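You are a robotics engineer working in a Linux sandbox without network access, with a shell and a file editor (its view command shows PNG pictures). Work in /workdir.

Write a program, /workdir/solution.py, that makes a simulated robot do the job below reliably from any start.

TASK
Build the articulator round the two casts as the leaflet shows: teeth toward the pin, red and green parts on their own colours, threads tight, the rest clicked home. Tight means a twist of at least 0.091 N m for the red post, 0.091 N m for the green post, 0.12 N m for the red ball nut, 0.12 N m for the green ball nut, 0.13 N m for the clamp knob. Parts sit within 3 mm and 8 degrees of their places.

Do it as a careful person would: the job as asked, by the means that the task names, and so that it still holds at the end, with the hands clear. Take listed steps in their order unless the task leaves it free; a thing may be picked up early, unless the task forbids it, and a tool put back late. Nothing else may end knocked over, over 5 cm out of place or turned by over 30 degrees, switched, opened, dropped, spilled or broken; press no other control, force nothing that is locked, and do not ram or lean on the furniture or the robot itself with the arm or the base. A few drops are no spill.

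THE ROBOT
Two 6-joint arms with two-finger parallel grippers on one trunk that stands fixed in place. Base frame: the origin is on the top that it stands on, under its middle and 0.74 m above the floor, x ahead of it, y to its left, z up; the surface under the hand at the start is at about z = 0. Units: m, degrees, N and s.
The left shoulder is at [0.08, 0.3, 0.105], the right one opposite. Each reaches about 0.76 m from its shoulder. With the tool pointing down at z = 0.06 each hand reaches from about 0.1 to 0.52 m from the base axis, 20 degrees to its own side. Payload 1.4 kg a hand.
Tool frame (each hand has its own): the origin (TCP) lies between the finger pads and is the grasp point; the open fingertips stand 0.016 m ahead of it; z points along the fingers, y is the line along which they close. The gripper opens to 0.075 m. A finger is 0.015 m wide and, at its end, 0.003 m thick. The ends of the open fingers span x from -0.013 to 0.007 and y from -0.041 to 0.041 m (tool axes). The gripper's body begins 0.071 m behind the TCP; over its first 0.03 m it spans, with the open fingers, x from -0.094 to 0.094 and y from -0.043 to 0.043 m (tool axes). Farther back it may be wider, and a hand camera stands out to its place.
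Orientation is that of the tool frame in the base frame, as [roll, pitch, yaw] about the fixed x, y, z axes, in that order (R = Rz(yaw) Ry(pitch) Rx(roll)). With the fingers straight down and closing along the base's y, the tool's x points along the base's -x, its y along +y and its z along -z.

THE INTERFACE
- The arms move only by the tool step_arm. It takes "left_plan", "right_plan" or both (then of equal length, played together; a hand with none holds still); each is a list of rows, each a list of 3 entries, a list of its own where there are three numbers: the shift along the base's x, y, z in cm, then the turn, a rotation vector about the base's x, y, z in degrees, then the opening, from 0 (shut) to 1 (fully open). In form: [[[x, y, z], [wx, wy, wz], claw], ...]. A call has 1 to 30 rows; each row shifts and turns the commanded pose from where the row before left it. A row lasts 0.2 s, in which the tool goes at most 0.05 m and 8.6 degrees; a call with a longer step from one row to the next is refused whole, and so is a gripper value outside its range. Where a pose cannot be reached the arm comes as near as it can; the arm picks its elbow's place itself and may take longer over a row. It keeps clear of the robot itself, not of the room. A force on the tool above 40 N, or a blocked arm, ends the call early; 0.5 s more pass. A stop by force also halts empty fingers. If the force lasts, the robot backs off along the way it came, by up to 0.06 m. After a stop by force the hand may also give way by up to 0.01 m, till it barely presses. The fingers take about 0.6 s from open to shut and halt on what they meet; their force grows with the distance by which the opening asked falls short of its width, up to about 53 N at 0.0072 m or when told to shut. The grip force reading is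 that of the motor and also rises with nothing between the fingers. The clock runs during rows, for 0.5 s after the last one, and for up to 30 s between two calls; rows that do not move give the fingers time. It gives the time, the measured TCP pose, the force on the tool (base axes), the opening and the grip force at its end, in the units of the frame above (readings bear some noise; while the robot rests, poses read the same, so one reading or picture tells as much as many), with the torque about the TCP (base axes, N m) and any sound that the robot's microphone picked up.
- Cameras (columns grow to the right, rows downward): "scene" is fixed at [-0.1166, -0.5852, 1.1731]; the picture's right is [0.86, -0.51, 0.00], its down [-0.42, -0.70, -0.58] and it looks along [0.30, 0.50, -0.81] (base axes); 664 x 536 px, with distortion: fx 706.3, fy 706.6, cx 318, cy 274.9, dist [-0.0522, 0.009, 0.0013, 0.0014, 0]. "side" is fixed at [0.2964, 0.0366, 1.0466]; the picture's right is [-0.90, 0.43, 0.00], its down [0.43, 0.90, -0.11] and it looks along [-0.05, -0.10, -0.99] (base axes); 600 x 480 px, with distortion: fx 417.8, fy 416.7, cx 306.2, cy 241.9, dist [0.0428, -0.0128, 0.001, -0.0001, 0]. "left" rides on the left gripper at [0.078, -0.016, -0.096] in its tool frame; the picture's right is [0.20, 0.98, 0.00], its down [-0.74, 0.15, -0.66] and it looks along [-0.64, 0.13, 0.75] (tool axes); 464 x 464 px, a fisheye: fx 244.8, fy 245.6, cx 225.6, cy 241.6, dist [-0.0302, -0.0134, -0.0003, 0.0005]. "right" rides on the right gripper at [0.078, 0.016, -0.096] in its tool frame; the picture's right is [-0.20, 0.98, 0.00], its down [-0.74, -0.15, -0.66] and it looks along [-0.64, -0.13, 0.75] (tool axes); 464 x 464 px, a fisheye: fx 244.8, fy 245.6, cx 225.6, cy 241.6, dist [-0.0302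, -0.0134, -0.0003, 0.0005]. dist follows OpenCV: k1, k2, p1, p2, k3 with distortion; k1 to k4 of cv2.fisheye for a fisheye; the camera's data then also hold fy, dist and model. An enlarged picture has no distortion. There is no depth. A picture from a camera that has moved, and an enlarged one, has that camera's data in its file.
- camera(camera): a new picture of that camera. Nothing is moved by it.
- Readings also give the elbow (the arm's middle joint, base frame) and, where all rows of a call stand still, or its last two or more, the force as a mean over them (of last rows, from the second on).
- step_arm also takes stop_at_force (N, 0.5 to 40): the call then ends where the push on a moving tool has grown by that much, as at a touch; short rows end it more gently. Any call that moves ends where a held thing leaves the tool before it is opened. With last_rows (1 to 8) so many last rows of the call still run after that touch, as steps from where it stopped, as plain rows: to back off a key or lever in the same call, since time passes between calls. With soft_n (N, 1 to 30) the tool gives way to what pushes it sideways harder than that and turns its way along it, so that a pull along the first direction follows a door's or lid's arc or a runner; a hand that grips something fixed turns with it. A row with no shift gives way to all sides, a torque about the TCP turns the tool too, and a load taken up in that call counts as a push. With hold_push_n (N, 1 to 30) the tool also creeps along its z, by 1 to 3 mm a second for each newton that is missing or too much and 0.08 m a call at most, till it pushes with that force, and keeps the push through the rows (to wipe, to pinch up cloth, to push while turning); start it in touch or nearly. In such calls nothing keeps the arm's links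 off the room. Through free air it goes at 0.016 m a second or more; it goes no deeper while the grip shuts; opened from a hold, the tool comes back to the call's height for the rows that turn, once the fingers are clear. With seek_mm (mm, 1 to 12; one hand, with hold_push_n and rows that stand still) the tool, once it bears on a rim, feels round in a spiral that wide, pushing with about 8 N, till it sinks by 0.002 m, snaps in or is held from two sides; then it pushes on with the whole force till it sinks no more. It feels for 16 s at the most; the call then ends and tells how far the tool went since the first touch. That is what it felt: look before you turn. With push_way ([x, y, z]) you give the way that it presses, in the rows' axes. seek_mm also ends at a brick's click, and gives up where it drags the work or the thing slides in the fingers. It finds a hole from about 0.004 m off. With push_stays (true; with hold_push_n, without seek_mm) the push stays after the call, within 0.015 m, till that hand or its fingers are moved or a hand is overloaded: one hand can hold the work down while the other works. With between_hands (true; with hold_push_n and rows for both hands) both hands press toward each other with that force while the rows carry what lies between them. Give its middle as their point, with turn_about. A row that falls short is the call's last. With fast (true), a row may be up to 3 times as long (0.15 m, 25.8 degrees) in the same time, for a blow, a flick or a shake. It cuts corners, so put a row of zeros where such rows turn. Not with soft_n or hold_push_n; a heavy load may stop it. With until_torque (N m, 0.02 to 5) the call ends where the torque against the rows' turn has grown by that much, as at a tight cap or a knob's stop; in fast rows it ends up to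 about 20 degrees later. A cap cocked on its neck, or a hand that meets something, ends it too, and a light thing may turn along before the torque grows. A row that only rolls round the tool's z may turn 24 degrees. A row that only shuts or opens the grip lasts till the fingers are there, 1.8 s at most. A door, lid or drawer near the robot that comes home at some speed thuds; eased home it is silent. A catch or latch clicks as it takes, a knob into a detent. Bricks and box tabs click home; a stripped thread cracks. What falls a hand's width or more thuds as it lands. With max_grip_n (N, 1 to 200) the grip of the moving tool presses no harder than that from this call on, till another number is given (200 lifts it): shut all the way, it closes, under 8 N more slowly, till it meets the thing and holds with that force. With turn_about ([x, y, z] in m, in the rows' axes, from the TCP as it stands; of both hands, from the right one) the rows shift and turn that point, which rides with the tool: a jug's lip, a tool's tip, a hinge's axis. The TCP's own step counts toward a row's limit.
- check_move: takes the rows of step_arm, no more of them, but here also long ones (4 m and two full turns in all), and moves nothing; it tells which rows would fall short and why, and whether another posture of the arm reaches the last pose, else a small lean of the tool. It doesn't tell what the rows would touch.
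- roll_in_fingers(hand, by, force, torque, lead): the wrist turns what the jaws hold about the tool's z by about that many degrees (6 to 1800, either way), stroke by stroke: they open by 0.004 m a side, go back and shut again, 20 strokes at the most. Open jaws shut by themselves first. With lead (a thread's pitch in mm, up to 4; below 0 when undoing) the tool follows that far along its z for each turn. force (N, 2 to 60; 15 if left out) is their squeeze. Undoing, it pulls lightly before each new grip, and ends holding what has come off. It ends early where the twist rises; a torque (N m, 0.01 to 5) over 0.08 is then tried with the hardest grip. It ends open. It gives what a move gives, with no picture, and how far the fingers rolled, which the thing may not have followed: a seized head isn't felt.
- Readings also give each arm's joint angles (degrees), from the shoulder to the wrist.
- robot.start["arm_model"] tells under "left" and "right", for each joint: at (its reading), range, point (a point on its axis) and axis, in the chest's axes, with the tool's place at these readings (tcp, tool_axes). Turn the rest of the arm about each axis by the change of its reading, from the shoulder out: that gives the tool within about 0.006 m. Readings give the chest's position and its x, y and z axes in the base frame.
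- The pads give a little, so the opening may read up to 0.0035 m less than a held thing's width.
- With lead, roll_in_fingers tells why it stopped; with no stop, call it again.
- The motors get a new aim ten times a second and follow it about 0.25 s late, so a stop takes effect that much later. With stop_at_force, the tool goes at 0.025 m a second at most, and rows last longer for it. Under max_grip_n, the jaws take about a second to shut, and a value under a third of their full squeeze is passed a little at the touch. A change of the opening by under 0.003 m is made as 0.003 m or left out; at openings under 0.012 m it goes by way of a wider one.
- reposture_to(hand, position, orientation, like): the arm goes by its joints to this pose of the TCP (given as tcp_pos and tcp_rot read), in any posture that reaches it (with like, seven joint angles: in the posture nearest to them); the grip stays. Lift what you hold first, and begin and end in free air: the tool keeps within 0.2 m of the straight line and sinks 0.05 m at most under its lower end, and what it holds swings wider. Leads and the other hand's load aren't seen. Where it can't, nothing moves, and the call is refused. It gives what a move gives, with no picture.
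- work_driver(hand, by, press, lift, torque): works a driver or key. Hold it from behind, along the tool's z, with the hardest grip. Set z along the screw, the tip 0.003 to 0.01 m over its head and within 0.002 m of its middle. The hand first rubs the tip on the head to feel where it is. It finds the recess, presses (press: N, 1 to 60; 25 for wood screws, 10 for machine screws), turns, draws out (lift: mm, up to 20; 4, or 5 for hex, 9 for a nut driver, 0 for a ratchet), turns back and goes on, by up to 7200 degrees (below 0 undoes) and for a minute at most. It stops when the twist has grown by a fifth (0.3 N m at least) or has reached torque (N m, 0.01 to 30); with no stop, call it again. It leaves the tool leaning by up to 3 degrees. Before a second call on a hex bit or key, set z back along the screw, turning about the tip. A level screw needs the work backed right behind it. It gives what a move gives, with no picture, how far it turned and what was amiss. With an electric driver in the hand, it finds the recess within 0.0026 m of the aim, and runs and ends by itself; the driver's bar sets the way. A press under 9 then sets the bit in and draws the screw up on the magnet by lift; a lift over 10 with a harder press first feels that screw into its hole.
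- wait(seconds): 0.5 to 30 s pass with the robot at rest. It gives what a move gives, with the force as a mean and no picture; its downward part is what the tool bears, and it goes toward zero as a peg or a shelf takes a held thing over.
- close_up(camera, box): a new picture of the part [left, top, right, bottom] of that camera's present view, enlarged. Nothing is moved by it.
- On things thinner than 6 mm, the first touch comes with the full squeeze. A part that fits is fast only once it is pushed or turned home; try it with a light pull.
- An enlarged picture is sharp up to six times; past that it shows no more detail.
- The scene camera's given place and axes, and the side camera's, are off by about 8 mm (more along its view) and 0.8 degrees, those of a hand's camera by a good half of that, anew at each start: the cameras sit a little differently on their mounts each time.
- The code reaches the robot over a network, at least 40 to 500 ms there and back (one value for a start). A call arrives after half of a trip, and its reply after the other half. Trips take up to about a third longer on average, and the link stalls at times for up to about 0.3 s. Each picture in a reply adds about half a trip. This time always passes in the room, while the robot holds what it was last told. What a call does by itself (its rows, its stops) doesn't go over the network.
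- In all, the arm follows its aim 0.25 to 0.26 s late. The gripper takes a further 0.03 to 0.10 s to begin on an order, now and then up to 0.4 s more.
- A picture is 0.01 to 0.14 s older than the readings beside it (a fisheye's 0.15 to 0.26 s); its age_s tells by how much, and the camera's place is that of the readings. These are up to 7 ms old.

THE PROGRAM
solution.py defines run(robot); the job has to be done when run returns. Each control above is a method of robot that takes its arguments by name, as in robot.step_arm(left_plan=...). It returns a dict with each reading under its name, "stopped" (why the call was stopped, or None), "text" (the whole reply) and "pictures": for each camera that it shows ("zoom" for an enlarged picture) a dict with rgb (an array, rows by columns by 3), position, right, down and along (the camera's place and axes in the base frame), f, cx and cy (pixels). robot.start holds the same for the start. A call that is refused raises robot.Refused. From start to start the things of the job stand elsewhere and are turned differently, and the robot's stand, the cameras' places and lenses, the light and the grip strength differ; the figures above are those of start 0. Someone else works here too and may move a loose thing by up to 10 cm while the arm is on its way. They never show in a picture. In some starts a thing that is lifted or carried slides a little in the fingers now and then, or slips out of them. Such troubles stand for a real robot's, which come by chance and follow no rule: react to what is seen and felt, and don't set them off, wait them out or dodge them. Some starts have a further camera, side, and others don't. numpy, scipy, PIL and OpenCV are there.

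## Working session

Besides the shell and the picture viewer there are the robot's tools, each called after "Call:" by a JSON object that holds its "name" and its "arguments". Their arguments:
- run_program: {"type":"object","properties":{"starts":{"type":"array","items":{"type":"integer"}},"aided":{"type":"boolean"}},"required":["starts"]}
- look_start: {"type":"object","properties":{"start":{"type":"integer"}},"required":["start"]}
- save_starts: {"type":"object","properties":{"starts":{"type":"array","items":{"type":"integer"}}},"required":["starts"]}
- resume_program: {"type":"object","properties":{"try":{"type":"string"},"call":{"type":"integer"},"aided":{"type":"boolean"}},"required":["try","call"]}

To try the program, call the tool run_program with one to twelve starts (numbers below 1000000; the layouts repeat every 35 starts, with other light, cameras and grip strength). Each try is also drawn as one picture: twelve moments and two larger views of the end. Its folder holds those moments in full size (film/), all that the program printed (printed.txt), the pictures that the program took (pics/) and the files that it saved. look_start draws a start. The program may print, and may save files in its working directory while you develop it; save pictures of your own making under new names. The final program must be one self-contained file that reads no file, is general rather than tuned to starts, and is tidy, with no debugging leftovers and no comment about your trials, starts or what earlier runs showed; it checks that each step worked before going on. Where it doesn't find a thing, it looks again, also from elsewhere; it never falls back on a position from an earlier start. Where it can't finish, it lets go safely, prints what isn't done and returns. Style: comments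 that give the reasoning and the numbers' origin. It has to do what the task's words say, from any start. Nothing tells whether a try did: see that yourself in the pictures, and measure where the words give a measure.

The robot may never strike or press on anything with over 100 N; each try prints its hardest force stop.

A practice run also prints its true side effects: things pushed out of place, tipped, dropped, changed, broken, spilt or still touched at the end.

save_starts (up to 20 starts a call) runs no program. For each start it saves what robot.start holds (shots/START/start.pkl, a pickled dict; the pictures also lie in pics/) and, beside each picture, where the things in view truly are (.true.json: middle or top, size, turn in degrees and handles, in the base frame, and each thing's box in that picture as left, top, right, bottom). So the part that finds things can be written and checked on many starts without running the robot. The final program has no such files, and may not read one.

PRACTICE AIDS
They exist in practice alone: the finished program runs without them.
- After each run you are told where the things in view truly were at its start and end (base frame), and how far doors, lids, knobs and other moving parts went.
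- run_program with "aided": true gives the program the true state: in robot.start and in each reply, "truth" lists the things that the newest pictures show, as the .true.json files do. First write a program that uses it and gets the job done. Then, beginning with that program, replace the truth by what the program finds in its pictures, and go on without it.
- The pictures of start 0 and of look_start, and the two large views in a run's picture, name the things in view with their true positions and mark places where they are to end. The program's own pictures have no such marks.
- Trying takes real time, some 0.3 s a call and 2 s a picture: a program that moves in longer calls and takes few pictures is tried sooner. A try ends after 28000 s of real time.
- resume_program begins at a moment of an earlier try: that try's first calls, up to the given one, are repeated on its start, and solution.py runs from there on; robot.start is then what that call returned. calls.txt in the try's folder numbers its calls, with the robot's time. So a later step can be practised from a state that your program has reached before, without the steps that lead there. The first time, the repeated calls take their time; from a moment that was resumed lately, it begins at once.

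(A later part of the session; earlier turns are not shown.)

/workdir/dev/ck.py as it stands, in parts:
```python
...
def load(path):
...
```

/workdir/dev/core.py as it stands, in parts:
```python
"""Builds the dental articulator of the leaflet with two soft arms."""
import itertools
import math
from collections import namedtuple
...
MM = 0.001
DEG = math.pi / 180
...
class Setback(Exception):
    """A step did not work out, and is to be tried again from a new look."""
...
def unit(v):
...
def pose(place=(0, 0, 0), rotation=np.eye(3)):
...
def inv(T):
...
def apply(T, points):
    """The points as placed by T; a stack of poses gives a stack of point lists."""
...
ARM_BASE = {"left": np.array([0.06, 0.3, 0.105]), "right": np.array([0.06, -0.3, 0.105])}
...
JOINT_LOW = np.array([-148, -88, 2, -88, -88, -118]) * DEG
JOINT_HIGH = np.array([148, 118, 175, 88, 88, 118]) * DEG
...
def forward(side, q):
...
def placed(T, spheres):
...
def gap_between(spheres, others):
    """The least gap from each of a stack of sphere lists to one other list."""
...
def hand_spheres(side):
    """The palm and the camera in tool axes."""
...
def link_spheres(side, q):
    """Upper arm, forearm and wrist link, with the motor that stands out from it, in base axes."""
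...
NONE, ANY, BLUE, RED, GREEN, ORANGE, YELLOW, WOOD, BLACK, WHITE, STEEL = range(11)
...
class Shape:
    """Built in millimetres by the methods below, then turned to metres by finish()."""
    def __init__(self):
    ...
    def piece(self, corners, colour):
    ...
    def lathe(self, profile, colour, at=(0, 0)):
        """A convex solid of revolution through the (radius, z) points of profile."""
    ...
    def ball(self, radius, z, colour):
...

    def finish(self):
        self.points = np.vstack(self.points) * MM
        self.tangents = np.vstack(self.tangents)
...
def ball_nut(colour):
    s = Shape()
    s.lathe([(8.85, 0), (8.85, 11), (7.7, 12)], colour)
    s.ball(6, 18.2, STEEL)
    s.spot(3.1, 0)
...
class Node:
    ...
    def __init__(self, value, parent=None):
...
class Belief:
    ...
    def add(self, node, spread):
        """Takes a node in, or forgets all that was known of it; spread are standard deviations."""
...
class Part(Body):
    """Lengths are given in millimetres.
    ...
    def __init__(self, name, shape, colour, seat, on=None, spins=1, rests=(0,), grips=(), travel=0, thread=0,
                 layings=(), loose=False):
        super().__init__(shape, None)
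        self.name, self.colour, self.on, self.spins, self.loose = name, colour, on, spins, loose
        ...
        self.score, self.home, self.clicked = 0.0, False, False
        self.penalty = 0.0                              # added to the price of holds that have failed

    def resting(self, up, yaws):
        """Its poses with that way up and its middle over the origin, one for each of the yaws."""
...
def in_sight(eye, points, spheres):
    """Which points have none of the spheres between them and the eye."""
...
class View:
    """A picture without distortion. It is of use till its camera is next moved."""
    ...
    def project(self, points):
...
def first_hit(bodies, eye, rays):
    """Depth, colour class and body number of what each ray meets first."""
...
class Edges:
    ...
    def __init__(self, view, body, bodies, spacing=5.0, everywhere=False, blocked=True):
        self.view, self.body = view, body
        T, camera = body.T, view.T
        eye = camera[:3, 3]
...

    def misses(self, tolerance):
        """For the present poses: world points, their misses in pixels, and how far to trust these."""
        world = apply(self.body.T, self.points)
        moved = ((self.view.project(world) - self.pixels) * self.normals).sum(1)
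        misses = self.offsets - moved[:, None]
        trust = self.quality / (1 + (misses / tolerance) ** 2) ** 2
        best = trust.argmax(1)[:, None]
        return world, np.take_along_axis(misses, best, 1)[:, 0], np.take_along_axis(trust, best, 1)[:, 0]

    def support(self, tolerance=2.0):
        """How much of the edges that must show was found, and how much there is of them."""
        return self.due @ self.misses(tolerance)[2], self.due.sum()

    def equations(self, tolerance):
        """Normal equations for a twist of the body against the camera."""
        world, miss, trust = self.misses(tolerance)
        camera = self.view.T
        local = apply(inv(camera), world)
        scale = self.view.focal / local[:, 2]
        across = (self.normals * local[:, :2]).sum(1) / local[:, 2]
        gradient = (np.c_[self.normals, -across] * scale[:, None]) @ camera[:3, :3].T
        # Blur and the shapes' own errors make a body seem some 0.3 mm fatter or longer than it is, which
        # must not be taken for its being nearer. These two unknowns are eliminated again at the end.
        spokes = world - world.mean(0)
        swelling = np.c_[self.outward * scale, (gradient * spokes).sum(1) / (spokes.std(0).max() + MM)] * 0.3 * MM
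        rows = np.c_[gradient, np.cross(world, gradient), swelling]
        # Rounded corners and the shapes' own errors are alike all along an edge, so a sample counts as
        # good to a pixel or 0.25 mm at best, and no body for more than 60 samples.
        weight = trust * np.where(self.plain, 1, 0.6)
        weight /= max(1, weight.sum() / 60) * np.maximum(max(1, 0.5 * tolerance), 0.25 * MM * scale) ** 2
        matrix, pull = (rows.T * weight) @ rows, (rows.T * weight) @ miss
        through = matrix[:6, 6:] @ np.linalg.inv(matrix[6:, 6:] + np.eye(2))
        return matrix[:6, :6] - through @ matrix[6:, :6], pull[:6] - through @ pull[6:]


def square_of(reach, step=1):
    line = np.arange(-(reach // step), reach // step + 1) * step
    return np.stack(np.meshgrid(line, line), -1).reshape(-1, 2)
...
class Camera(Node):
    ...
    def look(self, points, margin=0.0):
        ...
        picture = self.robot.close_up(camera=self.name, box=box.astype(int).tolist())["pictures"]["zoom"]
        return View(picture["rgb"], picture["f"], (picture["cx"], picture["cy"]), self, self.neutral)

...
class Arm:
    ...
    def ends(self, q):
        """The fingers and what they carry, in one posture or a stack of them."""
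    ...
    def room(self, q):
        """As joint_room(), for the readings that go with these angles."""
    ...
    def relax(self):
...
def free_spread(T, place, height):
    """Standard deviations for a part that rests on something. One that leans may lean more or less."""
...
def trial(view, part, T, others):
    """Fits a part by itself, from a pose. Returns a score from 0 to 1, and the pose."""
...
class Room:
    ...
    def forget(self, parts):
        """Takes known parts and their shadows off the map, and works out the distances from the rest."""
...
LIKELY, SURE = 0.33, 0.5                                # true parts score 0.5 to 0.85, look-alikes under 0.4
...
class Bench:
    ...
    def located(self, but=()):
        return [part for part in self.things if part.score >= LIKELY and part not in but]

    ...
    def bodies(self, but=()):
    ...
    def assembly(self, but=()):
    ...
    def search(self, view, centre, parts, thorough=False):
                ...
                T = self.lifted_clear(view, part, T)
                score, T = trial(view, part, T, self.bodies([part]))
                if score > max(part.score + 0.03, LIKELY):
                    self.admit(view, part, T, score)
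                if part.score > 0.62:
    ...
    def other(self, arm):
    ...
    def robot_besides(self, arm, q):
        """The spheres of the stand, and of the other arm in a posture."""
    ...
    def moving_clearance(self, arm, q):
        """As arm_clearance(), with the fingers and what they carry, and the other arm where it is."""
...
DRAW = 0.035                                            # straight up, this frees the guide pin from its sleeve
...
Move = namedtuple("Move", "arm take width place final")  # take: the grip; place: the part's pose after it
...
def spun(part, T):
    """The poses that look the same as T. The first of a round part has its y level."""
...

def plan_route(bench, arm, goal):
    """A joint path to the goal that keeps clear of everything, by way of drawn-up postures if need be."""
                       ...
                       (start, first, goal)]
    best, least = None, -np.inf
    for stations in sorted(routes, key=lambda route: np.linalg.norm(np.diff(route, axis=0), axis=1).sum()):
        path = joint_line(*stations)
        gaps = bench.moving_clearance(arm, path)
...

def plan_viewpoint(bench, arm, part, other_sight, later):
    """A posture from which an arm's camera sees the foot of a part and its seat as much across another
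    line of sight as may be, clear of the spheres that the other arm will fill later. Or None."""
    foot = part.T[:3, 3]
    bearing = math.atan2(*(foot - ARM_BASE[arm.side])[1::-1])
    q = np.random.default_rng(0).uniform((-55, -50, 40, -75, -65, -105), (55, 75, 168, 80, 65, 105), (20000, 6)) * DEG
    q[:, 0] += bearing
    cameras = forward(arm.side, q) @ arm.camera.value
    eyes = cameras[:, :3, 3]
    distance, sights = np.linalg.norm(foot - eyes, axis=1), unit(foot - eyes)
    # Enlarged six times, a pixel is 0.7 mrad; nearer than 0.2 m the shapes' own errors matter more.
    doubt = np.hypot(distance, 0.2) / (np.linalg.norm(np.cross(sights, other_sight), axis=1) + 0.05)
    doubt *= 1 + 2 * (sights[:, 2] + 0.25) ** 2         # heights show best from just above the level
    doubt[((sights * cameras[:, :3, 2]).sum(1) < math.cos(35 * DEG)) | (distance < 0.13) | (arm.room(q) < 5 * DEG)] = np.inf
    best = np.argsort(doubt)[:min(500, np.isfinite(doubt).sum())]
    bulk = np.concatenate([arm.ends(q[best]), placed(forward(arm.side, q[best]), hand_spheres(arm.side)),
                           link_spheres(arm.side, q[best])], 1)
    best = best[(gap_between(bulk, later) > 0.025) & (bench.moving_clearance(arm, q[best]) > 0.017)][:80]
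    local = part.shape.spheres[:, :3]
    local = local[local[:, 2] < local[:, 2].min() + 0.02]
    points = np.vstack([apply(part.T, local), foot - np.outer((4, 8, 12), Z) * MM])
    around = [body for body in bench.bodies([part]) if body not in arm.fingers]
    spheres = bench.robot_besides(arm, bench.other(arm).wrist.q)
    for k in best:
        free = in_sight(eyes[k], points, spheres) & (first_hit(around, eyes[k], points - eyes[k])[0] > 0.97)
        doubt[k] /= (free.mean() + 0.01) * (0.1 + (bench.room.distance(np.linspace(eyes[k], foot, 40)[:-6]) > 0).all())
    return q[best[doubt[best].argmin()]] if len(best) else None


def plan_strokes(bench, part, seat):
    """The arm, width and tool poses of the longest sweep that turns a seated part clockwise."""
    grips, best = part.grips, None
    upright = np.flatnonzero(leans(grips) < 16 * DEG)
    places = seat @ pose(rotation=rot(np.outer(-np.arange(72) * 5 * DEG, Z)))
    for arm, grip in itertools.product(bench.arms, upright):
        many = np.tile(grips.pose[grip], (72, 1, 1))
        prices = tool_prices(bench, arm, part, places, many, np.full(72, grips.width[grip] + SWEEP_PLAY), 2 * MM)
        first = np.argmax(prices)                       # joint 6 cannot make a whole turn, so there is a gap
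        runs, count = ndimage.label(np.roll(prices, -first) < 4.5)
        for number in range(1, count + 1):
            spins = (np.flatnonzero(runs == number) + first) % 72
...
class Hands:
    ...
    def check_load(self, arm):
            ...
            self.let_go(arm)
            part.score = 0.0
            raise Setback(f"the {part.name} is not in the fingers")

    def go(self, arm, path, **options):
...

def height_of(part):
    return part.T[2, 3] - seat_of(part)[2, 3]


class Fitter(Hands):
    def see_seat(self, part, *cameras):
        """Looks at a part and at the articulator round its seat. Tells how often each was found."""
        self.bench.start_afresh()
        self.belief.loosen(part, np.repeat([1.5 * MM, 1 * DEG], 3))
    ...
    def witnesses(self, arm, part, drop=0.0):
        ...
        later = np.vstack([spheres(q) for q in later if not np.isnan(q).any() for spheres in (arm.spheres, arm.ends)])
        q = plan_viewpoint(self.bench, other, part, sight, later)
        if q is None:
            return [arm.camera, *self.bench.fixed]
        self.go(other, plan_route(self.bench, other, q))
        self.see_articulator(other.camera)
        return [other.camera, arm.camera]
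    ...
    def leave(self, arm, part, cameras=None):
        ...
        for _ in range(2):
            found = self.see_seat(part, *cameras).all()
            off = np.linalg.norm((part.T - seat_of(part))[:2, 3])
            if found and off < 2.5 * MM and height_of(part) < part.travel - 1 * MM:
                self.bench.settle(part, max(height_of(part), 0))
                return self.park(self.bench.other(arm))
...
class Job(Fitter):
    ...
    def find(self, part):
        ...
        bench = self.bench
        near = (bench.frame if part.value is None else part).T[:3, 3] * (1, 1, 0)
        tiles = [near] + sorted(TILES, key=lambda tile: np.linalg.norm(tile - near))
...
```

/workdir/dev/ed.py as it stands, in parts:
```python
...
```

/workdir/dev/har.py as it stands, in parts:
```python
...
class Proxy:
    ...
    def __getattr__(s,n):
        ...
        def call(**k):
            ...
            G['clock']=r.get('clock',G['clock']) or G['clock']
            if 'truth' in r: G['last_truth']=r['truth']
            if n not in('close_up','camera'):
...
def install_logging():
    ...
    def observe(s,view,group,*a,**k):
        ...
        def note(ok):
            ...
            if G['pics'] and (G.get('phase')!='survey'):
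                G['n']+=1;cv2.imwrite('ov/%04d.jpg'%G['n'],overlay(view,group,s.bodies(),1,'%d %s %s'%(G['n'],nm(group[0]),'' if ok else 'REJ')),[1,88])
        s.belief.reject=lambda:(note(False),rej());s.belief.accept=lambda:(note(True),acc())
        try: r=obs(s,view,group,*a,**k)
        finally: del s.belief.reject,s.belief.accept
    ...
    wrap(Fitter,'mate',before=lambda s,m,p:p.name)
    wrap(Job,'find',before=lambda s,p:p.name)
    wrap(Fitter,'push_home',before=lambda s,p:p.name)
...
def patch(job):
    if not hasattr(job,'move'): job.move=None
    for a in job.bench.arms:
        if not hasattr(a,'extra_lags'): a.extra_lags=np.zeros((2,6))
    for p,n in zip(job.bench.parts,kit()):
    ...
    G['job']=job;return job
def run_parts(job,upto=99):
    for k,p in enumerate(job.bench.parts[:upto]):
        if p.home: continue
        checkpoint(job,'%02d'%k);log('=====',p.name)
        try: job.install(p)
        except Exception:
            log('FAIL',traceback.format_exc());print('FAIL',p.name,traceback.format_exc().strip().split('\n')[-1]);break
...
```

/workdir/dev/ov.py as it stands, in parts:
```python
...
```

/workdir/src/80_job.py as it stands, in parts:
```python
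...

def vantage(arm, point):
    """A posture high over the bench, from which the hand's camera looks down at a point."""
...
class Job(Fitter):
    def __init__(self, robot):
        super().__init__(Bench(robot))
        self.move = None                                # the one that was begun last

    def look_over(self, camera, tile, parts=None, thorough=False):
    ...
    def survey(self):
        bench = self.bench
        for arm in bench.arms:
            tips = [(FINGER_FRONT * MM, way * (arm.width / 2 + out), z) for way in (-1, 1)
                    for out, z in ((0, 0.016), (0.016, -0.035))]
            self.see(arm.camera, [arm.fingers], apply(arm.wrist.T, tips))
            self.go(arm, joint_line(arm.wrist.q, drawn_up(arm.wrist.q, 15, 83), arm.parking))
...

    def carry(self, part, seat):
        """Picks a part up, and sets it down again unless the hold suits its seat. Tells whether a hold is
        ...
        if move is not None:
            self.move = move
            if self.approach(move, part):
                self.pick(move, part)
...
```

```bash
cd /workdir/dev; python3 ov.py 027_start20 150 154 156 160 170 172; ls ../runs/027_start20/pics | tail -30 | head -12; cat shapefit.py; cat dbg.py
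```

```text
733_zoom.json
733_zoom.png
742_zoom.json
742_zoom.png
752_zoom.json
752_zoom.png
759_zoom.json
759_zoom.png
766_zoom.json
766_zoom.png
774_zoom.json
774_zoom.png
from ds import *
from scipy.spatial import cKDTree
import inspect
def defaults(f): return {k:v.default for k,v in inspect.signature(f).parameters.items() if k not in('colour','g')}
def shapefit(build,p,sig,items,iters=6,verbose=True,reach=5):
    """items: dicts with view, make(p)->(belief, sought bodies with .kw, others)"""
    p=dict(p);p0=dict(p);names=list(sig)
    for it in range(iters):
        H=np.diag([sig[n]**-2. for n in names]);g=H@np.array([p0[n]-p[n] for n in names]);sc=[];cache={}
        def shapes(kw):
            key=tuple(kw.items())
            if key not in cache: cache[key]=build(**p,**kw),{n:[(d,build(**dict(p,**{n:p[n]+d}),**kw)) for d in(0.02,-0.02)] for n in names}
            return cache[key]
        for views,bel,sought,others in items:
            for b in sought: b.shape=shapes(b.kw)[0]
            if it==0: fit(bel,views,sought,others)
            keep=core.catch;core.catch=lambda *a:[]
            pr=bel.propose;first=[1]
            def skip(ev):
                if first: first.pop()
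                else: pr(ev)
            bel.propose=skip;r=fit(bel,views,sought,others,reach=reach);bel.propose=pr;core.catch=keep
            s=np.mean([x[0] for x in r.values()]);sc.append(s)
            if s<0.25: continue
            n0=len(bel.covariance);N=np.linalg.inv(bel.covariance);pa=-N@bel.step;Cc=np.zeros((len(names),n0))
            for v in views:
              for b in sought:
                sh,pert=shapes(b.kw);e=Edges(v,b,sought+others,2.5);e.measure(reach)
                if len(e.points)<10: continue
                w,miss,tr=e.misses(1.5 if it>1 else 2.5);T=b.T
                grad=np.stack([((v.project(w+1e-5*a)-v.project(w))*e.normals).sum(1)/1e-5 for a in np.eye(3)],1)
                A=np.c_[grad,np.cross(w,grad)]@(bel.twists(b)-bel.twists(v.camera))
                eye=(v.T[:3,3]-T[:3,3])@T[:3,:3];P=sh.outline(eye)[0];idx=cKDTree(P).query(e.points)[1];Bm=np.zeros((len(w),len(names)))
                for k,n in enumerate(names):
                    for d,s2 in pert[n]:
                        P2=s2.outline(eye)[0]
                        if len(P2)==len(P) and abs(P2-P).max()<0.3*MM: Bm[:,k]=((apply(T,P2[idx])-w)*grad).sum(1)/d;break
                N+=(A.T*tr)@A;pa+=(A.T*tr)@miss;Cc+=(Bm.T*tr)@A;H+=(Bm.T*tr)@Bm;g+=(Bm.T*tr)@miss
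            Ni=np.linalg.inv(N);H-=Cc@Ni@Cc.T;g-=Cc@Ni@pa
        d=np.linalg.solve(H,g)
        for n,x in zip(names,d): p[n]+=float(np.clip(x*1.3,-1,1))
    sd=np.sqrt(np.diag(np.linalg.inv(H)))
    if verbose: print(build.__name__,' '.join(f'{n}={p[n]:.2f}({s:.2f})' for n,s in zip(names,sd)),'| score',np.round(np.sort(sc),2)[[0,len(sc)//2,-1]],len(sc))
    return p
DS=pickle.load(open('/workdir/tmp/ds.pkl','rb'));SH={k:f() for k,f in B.items()}
def items_for(key,build,flat=True,poses=None):
    items=[]
    for d in DS:
        t=d['t']
        if key not in t['name']: continue
        kw={'colour':RED if 'red' in t['name'] else GREEN} if ('post' in key or 'nut' in key) else {}
        sh=build(**kw);bel=Belief();cam=Node(d['T']);bel.add(cam,[1]*6);bel.covariance[:]=d['cov']+np.diag([.0002]*3+[.05*DEG]*3)**2
        b=Body(sh,truepose(t,sh) if poses is None else poses(t,sh));b.kw=kw;bel.add(b,[.002,.002,.0001,.001,.001,.02] if flat else [.002]*3+[.1]*3)
        items.append(([mkview(d['pic'],cam,d['neutral'])],bel,[b],[Body(SH[n],T) for n,T in d['others']]))
    return items
def show(items,n=8): return [overlay(v[0],s,o,scale=1) for v,b,s,o in items[::max(1,len(items)//n)][:n]]
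from core import *
import pickle,core
np.set_printoptions(precision=2,suppress=True,linewidth=200)
DQ={'left':np.array([-1.1,-0.3,1.2,-2.3,-0.8,4.0])*DEG,'right':np.array([-0.45,0.3,1.2,-0.1,1.1,2.7])*DEG}
def mkview(p,cam=None,neutral=None):
    return View(p['rgb'],p['f'],(p['cx'],p['cy']),cam or Node(picture_pose(p)),neutral_colour(p['rgb']) if neutral is None else neutral)
def overlay(view,sought,others=(),scale=2,text=None):
    im=cv2.resize(np.clip(255*(view.image.clip(0,255)/255)**0.8,0,255).astype(np.uint8)[...,::-1],None,fx=scale,fy=scale,interpolation=cv2.INTER_CUBIC)
    bodies=list(sought)+[b for b in others if b not in sought]
    for b in sought:
        e=Edges(view,b,bodies,4.0);e.measure(3)
        if not len(e.points): continue
        tr=e.misses(2.0)[2]
        for p,t,pl in zip(e.pixels,tr,e.plain):
            c=(0,255,0) if t>0.4 else ((0,0,255) if pl else (0,200,255))
            cv2.circle(im,tuple(int(round(x*8)) for x in (p+0.5)*scale-0.5),8,c,-1,cv2.LINE_AA,3)
    if text: cv2.putText(im,text,(3,16),0,0.55,(0,0,0),3);cv2.putText(im,text,(3,16),0,0.55,(255,255,255),1)
    return im
def sheet(ims,cols,path='/workdir/tmp/m.png',size=None):
    if size: ims=[cv2.resize(i,None,fx=size/max(i.shape[:2]),fy=size/max(i.shape[:2]),interpolation=cv2.INTER_AREA) for i in ims]
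    h=max(i.shape[0] for i in ims);w=max(i.shape[1] for i in ims)
    ims=[cv2.copyMakeBorder(i,0,h-i.shape[0],0,w-i.shape[1],0) for i in ims]
    while len(ims)%cols: ims.append(ims[0]*0)
    cv2.imwrite(path,np.vstack([np.hstack(ims[i:i+cols]) for i in range(0,len(ims),cols)]))
def nominal_mount(side):
    g=1 if side=='right' else -1
    u,_,v=np.linalg.svd(np.array([[-g*0.2029,0.9792,0],[-0.7385,-g*0.1531,-0.6567],[-0.643,-g*0.1332,0.7542]]).T)
    return pose([0.0783,g*0.0162,-0.0963],u@v)
```

View /workdir/tmp/m.png

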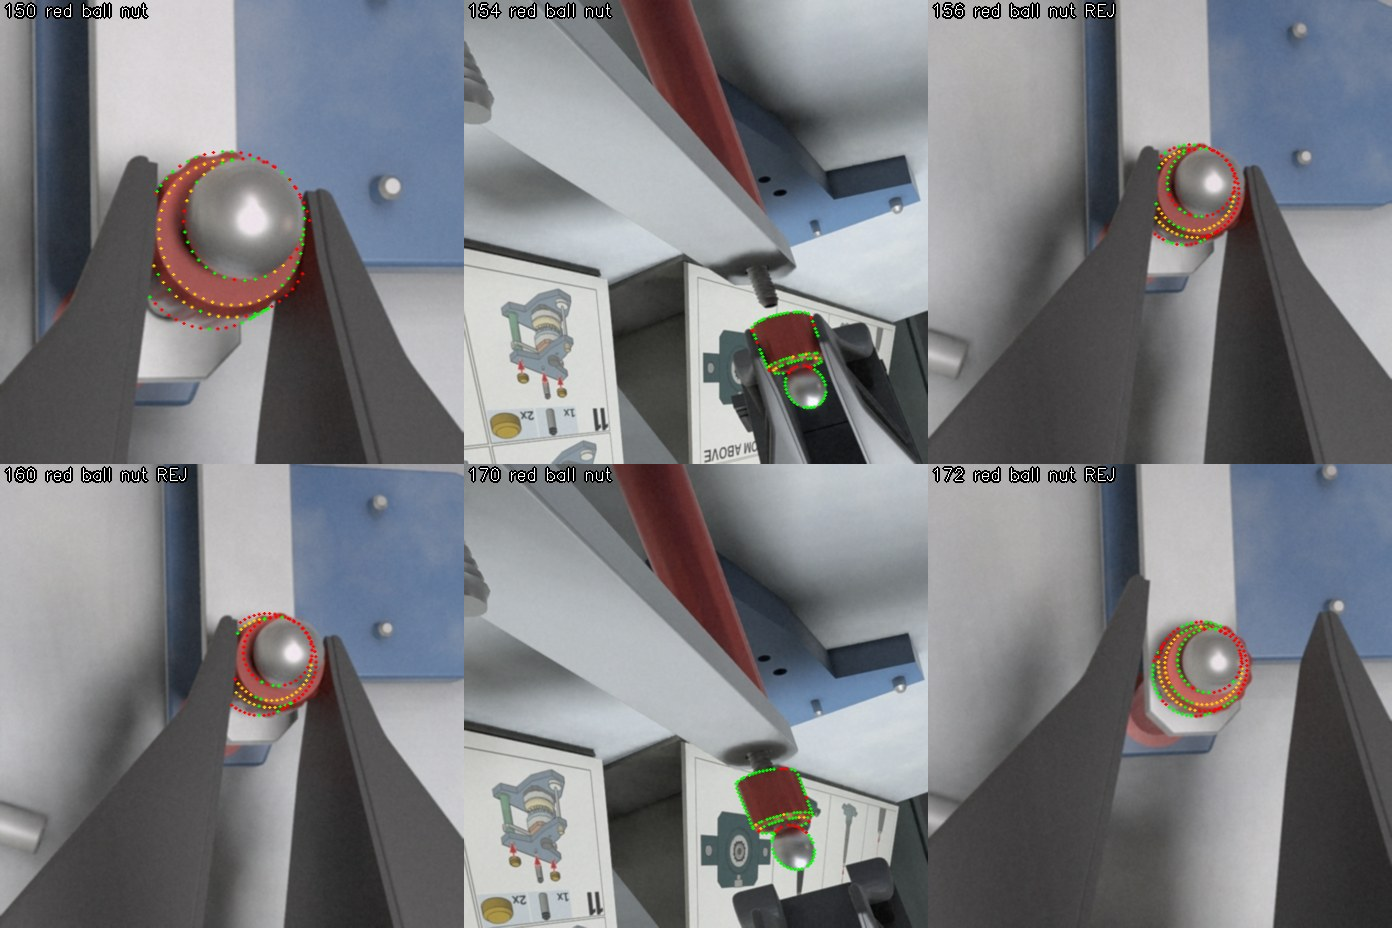

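```bash
cd /workdir/runs/027_start20; ls pics | grep png | tr '\n' ' '; grep -c . calls.txt; python3 - <<'E'
import json,glob
for f in sorted(glob.glob('pics/*.json'))[-45:-14]:
    j=json.load(open(f));print(f[5:8],round(j['f']),[round(x,3) for x in j['position']],end=' | ')
E
```

```text
637_side.png 639_zoom.png 641_zoom.png 645_zoom.png 648_zoom.png 653_zoom.png 655_zoom.png 661_zoom.png 665_zoom.png 667_zoom.png 671_zoom.png 675_zoom.png 678_zoom.png 686_zoom.png 688_zoom.png 689_zoom.png 692_zoom.png 693_zoom.png 694_zoom.png 696_zoom.png 697_zoom.png 700_zoom.png 701_zoom.png 703_zoom.png 704_zoom.png 710_zoom.png 711_zoom.png 713_scene.png 714_side.png 716_zoom.png 718_zoom.png 721_zoom.png 733_zoom.png 742_zoom.png 752_zoom.png 759_zoom.png 766_zoom.png 774_zoom.png 781_zoom.png 788_zoom.png 796_zoom.png 803_zoom.png 810_zoom.png 817_zoom.png 828_zoom.png 838_zoom.png 848_zoom.png 790
641 1213 [0.414, -0.206, 0.122] | 645 1208 [0.416, -0.205, 0.121] | 648 1260 [0.415, -0.206, 0.121] | 653 1057 [0.416, -0.205, 0.156] | 655 1069 [0.045, -0.041, 0.153] | 661 942 [0.042, -0.043, 0.151] | 665 910 [0.006, -0.093, 0.077] | 667 1152 [0.007, -0.096, 0.044] | 671 1300 [0.011, -0.098, 0.044] | 675 1302 [0.009, -0.096, 0.044] | 678 1286 [0.01, -0.098, 0.044] | 686 1148 [0.009, -0.098, 0.08] | 688 1189 [0.331, 0.035, 0.254] | 689 539 [0.331, 0.035, 0.254] | 692 256 [0.201, -0.138, 0.152] | 693 484 [0.201, -0.138, 0.152] | 694 694 [0.329, 0.036, 0.242] | 696 492 [0.201, -0.137, 0.152] | 697 703 [0.333, 0.04, 0.242] | 700 495 [0.201, -0.137, 0.152] | 701 702 [0.33, 0.039, 0.241] | 703 492 [0.201, -0.137, 0.151] | 704 692 [0.332, 0.037, 0.233] | 710 496 [0.201, -0.137, 0.151] | 711 820 [0.332, 0.036, 0.267] | 713 627 [-0.169, 0.606, 0.629] | 714 606 [0.074, -0.013, 1.021] | 716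 340 [0.262, -0.051, 0.244] | 718 623 [0.259, -0.051, 0.214] | 721 619 [0.261, -0.051, 0.214] | 733 618 [0.261, -0.05, 0.213] | 
```

```bash
cd /workdir/runs/027_start20/pics; python3 - <<'E'
import cv2,numpy as np
def crop(n,box):
    im=cv2.imread(f'{n}_zoom.png');x,y,s=box
    return cv2.resize(im[y:y+s,x:x+s],(460,460),interpolation=cv2.INTER_CUBIC)
ims=[crop(688,(130,130,220)),crop(710,(240,270,160)),crop(711,(200,130,150)),crop(645,(100,100,264)),crop(653,(100,100,264)),crop(686,(100,100,264))]
cv2.imwrite('/workdir/tmp/m.png',np.vstack([np.hstack(ims[:3]),np.hstack(ims[3:])]))
E
```

```text
(no output)
```

View /workdir/tmp/m.png

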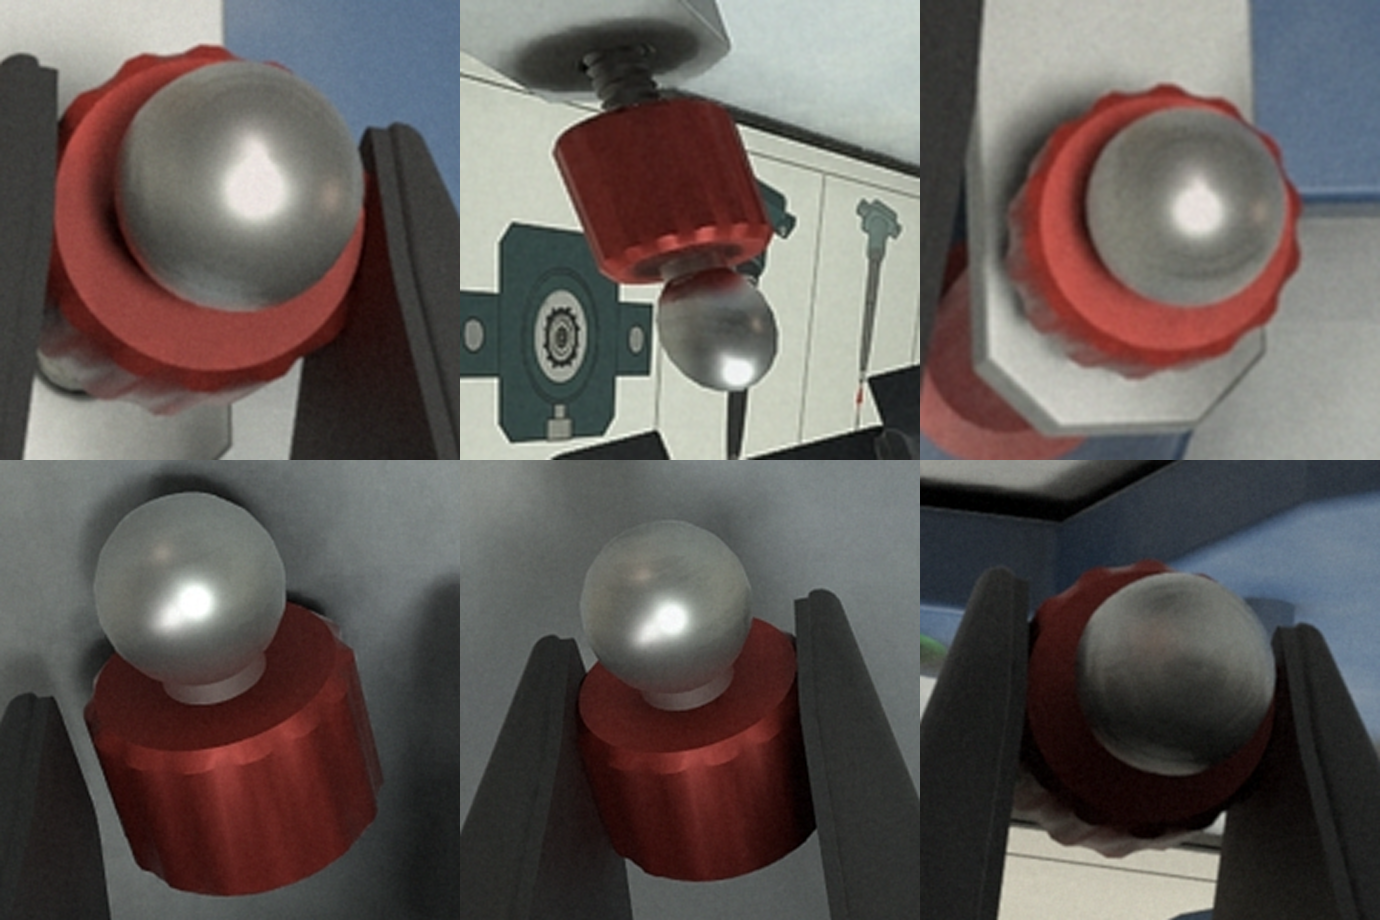

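```bash
cd /workdir/dev; cat > /tmp/e1.py <<'E'
from ed import *
# ---- swell counts in the match
between('40','    def misses(self, tolerance):','def square_of','''    def misses(self, tolerance):
        """For the present poses: world points, their misses in pixels, and how far to trust these."""
        world = apply(self.body.T, self.points)
        moved = ((self.view.project(world) - self.pixels) * self.normals).sum(1)
        misses = self.offsets - moved[:, None]
        trust = self.quality / (1 + ((misses - self.swell) / tolerance) ** 2) ** 2
        best = trust.argmax(1)[:, None]
        return world, np.take_along_axis(misses, best, 1)[:, 0], np.take_along_axis(trust, best, 1)[:, 0]

    def support(self, tolerance=2.0):
        """How much of the edges that must show was found, and how much there is of them."""
        return self.due @ self.misses(tolerance)[2], self.due.sum()

    def equations(self, tolerance):
        """Normal equations for a twist of the body against the camera."""
        world, miss, trust = self.misses(tolerance)
        camera = self.view.T
        local = apply(inv(camera), world)
        scale = self.view.focal / local[:, 2]
        across = (self.normals * local[:, :2]).sum(1) / local[:, 2]
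        gradient = (np.c_[self.normals, -across] * scale[:, None]) @ camera[:3, :3].T
        # Blur and the shapes' own errors make a body seem some 0.3 mm fatter or longer than it is, which
        # must not be taken for its being nearer. These two unknowns are eliminated again at the end.
        spokes = world - world.mean(0)
        swelling = np.c_[self.outward * scale, (gradient * spokes).sum(1) / (spokes.std(0).max() + MM)] * 0.3 * MM
        rows = np.c_[gradient, np.cross(world, gradient), swelling]
        # Rounded corners and the shapes' own errors are alike all along an edge, so a sample counts as
        # good to a pixel or 0.25 mm at best, and no body for more than 60 samples.
        weight = trust * np.where(self.plain, 1, 0.6)
        weight /= max(1, weight.sum() / 60) * np.maximum(max(1, 0.5 * tolerance), 0.25 * MM * scale) ** 2
        matrix, pull = (rows.T * weight) @ rows, (rows.T * weight) @ miss
        solver = np.linalg.inv(matrix[6:, 6:] + np.eye(2))
        self.swell = swelling @ (solver @ pull[6:]).clip(-1.5, 1.5)[:, None]
        return matrix[:6, :6] - matrix[:6, 6:] @ solver @ matrix[6:, :6], pull[:6] - matrix[:6, 6:] @ solver @ pull[6:]


''')
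sub('40','        self.view, self.body = view, body\n','        self.view, self.body, self.swell = view, body, 0.0\n')
sub('44','''        return View(picture["rgb"], picture["f"], (picture["cx"], picture["cy"]), self, self.neutral)''',
'''        # Flutes and threads, which the shapes leave out, would show at more than 4 pixels to the millimetre.
        share = min(1.0, 4 / MM * local[:, 2].mean() / picture["f"])
        rgb = cv2.resize(picture["rgb"].astype(np.float32), None, fx=share, fy=share, interpolation=cv2.INTER_AREA)
        return View(rgb, picture["f"] * share, np.add((picture["cx"], picture["cy"]), 0.5) * share - 0.5, self, self.neutral)''')
sub('32','''    s.lathe([(8.85, 0), (8.85, 11), (7.7, 12)], colour)
    s.ball(6, 18.2, STEEL)''','''    s.lathe([(8.8, 0), (8.8, 11), (7.9, 12)], colour)
    s.ball(6, 18.4, STEEL)''')
# ---- routes
sub('66','''    best, least = None, -np.inf
    for stations in sorted(routes, key=lambda route: np.linalg.norm(np.diff(route, axis=0), axis=1).sum()):
''','''    routes.sort(key=lambda route: np.linalg.norm(np.diff(route, axis=0), axis=1).sum())
    # Where none of these will do, as between the other arm and the articulator, one picked at random may.
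    for scatter in np.random.default_rng(0).normal(0, 18 * DEG, (tries, 2, 6)):
        first, last = np.clip((start, goal) + scatter, JOINT_LOW + 10 * DEG, JOINT_HIGH - 10 * DEG)
        routes += [(start, first, drawn_up(goal, -20, 60), goal), (start, drawn_up(start, -20, 60), last, goal),
                   (start, first, last, goal)]
    best, least = None, -np.inf
    for stations in routes:
''')
sub('66','def plan_route(bench, arm, goal):','def plan_route(bench, arm, goal, tries=25):')
between('66','def plan_viewpoint','def plan_strokes','''def plan_viewpoint(bench, arm, part, other_sight, later):
    """The way to a posture from which an arm's camera sees the foot of a part and its seat as much across
    another line of sight as may be, clear of the spheres that the other arm will fill later. Or None."""
    def clear_of_other(q):
        bulk = [arm.ends(q), placed(forward(arm.side, q), hand_spheres(arm.side)), link_spheres(arm.side, q)]
        return gap_between(np.concatenate(bulk, 1), later)
    foot = part.T[:3, 3]
    bearing = math.atan2(*(foot - ARM_BASE[arm.side])[1::-1])
    q = np.random.default_rng(0).uniform((-55, -50, 40, -75, -65, -105), (55, 75, 168, 80, 65, 105), (20000, 6)) * DEG
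    q[:, 0] += bearing
    cameras = forward(arm.side, q) @ arm.camera.value
    eyes = cameras[:, :3, 3]
    distance, sights = np.linalg.norm(foot - eyes, axis=1), unit(foot - eyes)
    # Enlarged six times, a pixel is 0.7 mrad; nearer than 0.2 m the shapes' own errors matter more.
    doubt = np.hypot(distance, 0.2) / (np.linalg.norm(np.cross(sights, other_sight), axis=1) + 0.05)
    doubt *= 1 + 2 * (sights[:, 2] + 0.25) ** 2         # heights show best from just above the level
    doubt[((sights * cameras[:, :3, 2]).sum(1) < math.cos(35 * DEG)) | (distance < 0.13) | (arm.room(q) < 5 * DEG)] = np.inf
    best = np.argsort(doubt)[:min(500, np.isfinite(doubt).sum())]
    if len(best):
        best = best[(clear_of_other(q[best]) > 0.025) & (bench.moving_clearance(arm, q[best]) > 0.017)][:80]
    local = part.shape.spheres[:, :3]
    local = local[local[:, 2] < local[:, 2].min() + 0.02]
    points = np.vstack([apply(part.T, local), foot - np.outer((4, 8, 12), Z) * MM])
    around = [body for body in bench.bodies([part]) if body not in arm.fingers]
    spheres = bench.robot_besides(arm, bench.other(arm).wrist.q)
    for k in best:
        free = in_sight(eyes[k], points, spheres) & (first_hit(around, eyes[k], points - eyes[k])[0] > 0.97)
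        doubt[k] /= (free.mean() + 0.01) * (0.1 + (bench.room.distance(np.linspace(eyes[k], foot, 40)[:-6]) > 0).all())
    for k in best[doubt[best].argsort()][:12]:
        with contextlib.suppress(Setback):
            path = plan_route(bench, arm, q[k], tries=0)
            if clear_of_other(path).min() > 0.012:      # so that the way back stays open too
                return path
    return None


def plan_putting_down(bench, arm):
    """The move that sets down what an arm holds, in the grip that it has."""
    part, options = arm.load, []
    for T, price in free_places(bench, part):
        places = spun(part, T)
        grips = np.tile(inv(part.value), (len(places), 1, 1))
        prices = tool_prices(bench, arm, part, places, grips, np.full(len(places), arm.held_width), DRAW)
        options.append((price + prices.min(), places[prices.argmin()] @ grips[0]))
    price, place = min(options, key=lambda option: option[0], default=(np.inf, None))
    if np.isinf(price):
        raise Setback(f"there is no room to put the {part.name} down")
    return Move(arm, inv(part.value), arm.held_width, place, False)


''')
sub('00','import itertools\n','import contextlib\nimport itertools\n')
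sub('74','''        q = plan_viewpoint(self.bench, other, part, sight, later)
        if q is None:
            return [arm.camera, *self.bench.fixed]
        self.go(other, plan_route(self.bench, other, q))
''','''        path = plan_viewpoint(self.bench, other, part, sight, later)
        if path is None:
            return [arm.camera, *self.bench.fixed]
        self.go(other, path)
''')
sub('74','''def height_of(part):
    return part.T[2, 3] - seat_of(part)[2, 3]
''','''def height_of(part):
    return part.T[2, 3] - seat_of(part)[2, 3]


def on_pegs(part):
    return (part.on.home and np.linalg.norm((part.T - seat_of(part))[:2, 3]) < 2.5 * MM and part.T[2, 2] > 0.98
            and -3 * MM < height_of(part) < part.stages[-1] - 1 * MM)
''')
sub('74','''            found = self.see_seat(part, *cameras).all()
            off = np.linalg.norm((part.T - seat_of(part))[:2, 3])
            if found and off < 2.5 * MM and height_of(part) < part.travel - 1 * MM:
''','''            if self.see_seat(part, *cameras).all() and on_pegs(part):
''')
sub('38','''        self.penalty = 0.0                              # added to the price of holds that have failed
''','''        self.penalty = 0.0                              # added to the price of holds that have failed
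        self.duds = []                                  # where it seemed to be, but was not from close by
''')
sub('64','''                score, T = trial(view, part, T, self.bodies([part]))
''','''                score, T = trial(view, part, T, self.bodies([part]))
                score *= 0.85 ** sum(np.linalg.norm(dud - T[:3, 3]) < 0.02 for dud in part.duds)
''')
sub('70','''            part.score = 0.0
            raise Setback(f"the {part.name} is not where it was")''','''            part.score = 0.0
            part.duds.append(part.T[:3, 3])
            raise Setback(f"the {part.name} is not where it was")''')
sub('30','''    def finish(self):
''','''    def include(self, other, shift):
        """Adds a finished shape, shifted by so many metres."""
        x, y, z = shift
        self.points.append((other.points + shift) / MM)
        self.tangents.append(other.tangents)
        self.cones += list((other.cones + (x, y, 0, z, 0, z)) / MM)
        self.balls += list((other.balls + (x, y, z, 0)) / MM)
        for corners, colour in zip(other.corners, other.colours):
            self.piece((corners + shift) / MM, colour)

    def finish(self):
''')
sub('80','''    def carry(self, part, seat):''','''    def find_articulator(self):
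        """What has been built so far hides the lower frame, so it is sought as one thing."""
        bench, shape = self.bench, Shape()
        for part in bench.assembly():
            shape.include(part.shape, part.seat[:3, 3])
        whole = Part("articulator", shape.finish(), BLUE, (0, 0, 0))
        whole.value = bench.frame.value
        self.find(whole)
        bench.frame.value, bench.frame.score = whole.value, whole.score
        self.belief.add(bench.frame, free_spread(whole.T, 5 * MM, 0.5 * MM))
        bench.room.forget(bench.assembly())

    def carry(self, part, seat):''')
sub('80','''            self.move = move
''','''            self.move, self.moved = move, part
''')
sub('80','''        self.move = None                                # the one that was begun last
''','''        self.move = self.moved = None                   # the move that was begun last, and its part
''')
sub('80','''        bench = self.bench
        if part.parent is not bench.frame:
''','''        bench = self.bench
        if bench.frame.score < LIKELY:
            self.find_articulator()
        if part.parent is not bench.frame:
''')
s=open('/workdir/src/80_job.py').read()
s+='''
    def clear_hands(self, keep=None):
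        """Gets the hands away from whatever they are at, and empties them of all but one part."""
        bench = self.bench
        for arm in bench.arms:
            arm.relax()
            if arm.load is not None and on_pegs(arm.load):
                self.let_go(arm, bench.frame)
            # Whatever the fingers are round, or have put a part into, straight up is the way out.
            for _ in range(3):
                if bench.moving_clearance(arm, arm.wrist.q[None])[0] < 0.012:
                    with contextlib.suppress(Setback):
                        self.rise(arm, 0.025)
        for arm in sorted(bench.arms, key=lambda arm: bool(self.move and arm is self.move.arm)):
            if arm.load not in (None, keep):
                self.set_down(plan_putting_down(bench, arm), arm.load)
            if arm.load is None:
                self.park(arm)

    def shun_last_hold(self):
        """Makes the hold that has failed dearer, with those like it, so that another is tried next."""
        if self.move is not None:
            part, approach = self.moved, self.move.take[:3, 2]
            alike = np.abs(part.grips.pose[:, 2, 2] - approach[2]) < 0.1
            part.penalty = part.penalty + np.outer([arm is self.move.arm for arm in self.bench.arms], 0.5 + alike)

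    def persist(self, part):
        for attempt in range(ATTEMPTS):
            try:
                if attempt:
                    self.clear_hands(keep=part if attempt % 2 and self.move and self.move.final else None)
                return self.install(part)
            except Setback as setback:
                print(f"{part.name}, attempt {attempt + 1}: {setback}")
                self.shun_last_hold()
        raise Setback(f"the {part.name} could not be fitted")

    def finish(self):
        for _ in range(3):
            with contextlib.suppress(Setback):
                return self.clear_hands()


def run(robot):
    job = Job(robot)
    try:
        job.survey()
        for part in job.bench.parts[1:]:
            job.persist(part)
    except Setback as setback:
        print("Given up:", setback)
    job.finish()
    left = [part.name for part in job.bench.parts[1:] if not part.home]
    print("Not done: " + ", ".join(left) if left else "The articulator is built.")
'''
open('/workdir/src/80_job.py','w').write(s)
sub('80','''def vantage(arm, point):''','''ATTEMPTS = 10


def vantage(arm, point):''')
sub('64','''        return [part for part in self.things if part.score >= LIKELY and part not in but]''',
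'''        return [part for part in self.things if (self.frame if part.home else part).score >= LIKELY and part not in but]''')
# ---- harness
sub('dev/har.py','''def run_parts(job,upto=99):
    for k,p in enumerate(job.bench.parts[:upto]):
        if p.home: continue
        checkpoint(job,'%02d'%k);log('=====',p.name)
        try: job.install(p)
''','''def run_parts(job,upto=99,skip=(),attempts=4):
    core.ATTEMPTS=attempts;core.print=lambda *a:(log('SETBACK',*a),print('%.0f'%G['clock'],*a))
    for k,p in enumerate(job.bench.parts[:upto]):
        if p.home or k in skip: continue
        checkpoint(job,'%02d'%k);log('=====',p.name)
        try: job.persist(p)
''')
sub('dev/har.py',"""G['n']+=1;cv2.imwrite(""","""G['n']+=1
                with open('obs.pkl','ab') as f: pickle.dump((G['n'],G.get('piccall'),view.camera.name,view.camera.neutral,view.T,[(nm(b),b.T) for b in group],B,[(nm(b),b.T) for b in s.bodies() if b not in group],view.focal,view.centre,view.blockers),f)
                cv2.imwrite(""")
sub('dev/har.py',"""            if 'truth' in r: G""","""            if n=='close_up': G['piccall']=G['calls']
            if 'truth' in r: G""")
sub('dev/har.py',"""    if not hasattr(job,'move'): job.move=None
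""","""    if not hasattr(job,'move'): job.move=None
    if not hasattr(job,'moved'): job.move=job.moved=None
""")
sub('dev/har.py',"""    wrap(Job,'find',""","""    wrap(Job,'clear_hands',before=lambda s,**k:'')
    wrap(Job,'find',""")
E
python3 /tmp/e1.py 2>&1 | tail -3 || true; PYTHONPATH=/workdir/dev python3 /tmp/e1.py; cd /workdir; python3 dev/build.py; cat dev/build.py; cat solution.py; cat dev/tru.py; cat dev/lay.py
```

```text
  File "/tmp/e1.py", line 1, in <module>
    from ed import *
ModuleNotFoundError: No module named 'ed'
import glob,sys
txt=''.join(open(f).read() for f in sorted(glob.glob('/workdir/src/*.py')))
open('/workdir/dev/core.py','w').write(txt.rstrip('\n')+'\n')
if len(sys.argv)>1 and sys.argv[1]=='final': open('/workdir/solution.py','w').write(txt.rstrip('\n')+'\n')
import sys; sys.path.insert(0,'/workdir/dev')
from har import *
def run(robot):
    st=int(os.getcwd().split('start')[-1])
    run_parts(begin(robot,'/workdir/runs/022_start%d/ck_04.pkl'%st))
import os
os.environ.setdefault('OMP_NUM_THREADS','1');os.environ.setdefault('OPENBLAS_NUM_THREADS','1')
import sys,json,glob,time; sys.path.insert(0,'/workdir/dev')
from dbg import *
NAME={'lower articulator frame':'lower frame','black mounting plate':'black plate','yellow lower cast':'lower cast','blue upper cast':'upper cast','orange mounting plate':'orange plate','upper articulator frame':'upper frame'}
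def tname(t): return NAME.get(t['name'],t['name'])
def shot_truth(s):
    th={}
    for f in glob.glob(f'/workdir/shots/{s}/pics/*.true.json'):
        for t in json.load(open(f))['things']: th[(t['name'],tuple(t['centre']))]=t
    return list(th.values())
def tpose(t,part,lean_yaw=None):
    sh=part.shape;tl=t['tilt']
    up=leaning(tl) if tl>3 else Z
    T=part.resting(up,[t['yaw']*DEG+(0 if lean_yaw is None else lean_yaw)])[0]
    T[:2,3]+=t['centre'][:2];T[2,3]+=max(0,t['foot_top_z'][0]);return T
import json,glob,collections,numpy as np
rows=collections.defaultdict(list)
for s in range(35):
    th={}
    for f in glob.glob(f'shots/{s}/pics/*.true.json'):
        for t in json.load(open(f))['things']:
            th[(t['name'],tuple(t['centre']))]=t
    for (n,c),t in th.items(): rows[n].append((s,c,t['yaw'],t['tilt'],t['size'],t['foot_top_z']))
for n,v in rows.items():
    print(n,len(v),set(tuple(x[4]) for x in v))
    print('   '+' '.join(f"{x[0]}:({x[1][0]*1000:.0f},{x[1][1]*1000:.0f},{x[1][2]*1000:.0f}|{x[2]:.0f}"+(f",T{x[3]}" if x[3] else '')+')' for x in v))
```

```bash
cd /workdir; cat > /tmp/e2.py <<'E'
from ed import *
sub('38','super().__init__(shape, None)','super().__init__(shape, pose(0.27 * X))         # till it is seen, the search for it begins mid-bench')
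sub('80','near = (bench.frame if part.value is None else part).T[:3, 3] * (1, 1, 0)','near = part.T[:3, 3] * (1, 1, 0)')
E
export PYTHONPATH=/workdir/dev; python3 /tmp/e2.py; python3 dev/build.py
cat > solution.py <<'E'
import sys; sys.path.insert(0,'/workdir/dev')
from har import *
def run(robot):
    run_parts(begin(robot),11,skip=(1,2,3,4,5),attempts=3)
E
python3 -c "import har"
```

```text
Traceback (most recent call last):
  File "<string>", line 1, in <module>
    import har
  File "/workdir/dev/har.py", line 1, in <module>
    from tru import *
  File "/workdir/dev/tru.py", line 4, in <module>
    from dbg import *
  File "/workdir/dev/dbg.py", line 1, in <module>
    from core import *
  File "/workdir/dev/core.py", line 7, in <module>
    import cv2
ModuleNotFoundError: No module named 'cv2'
```

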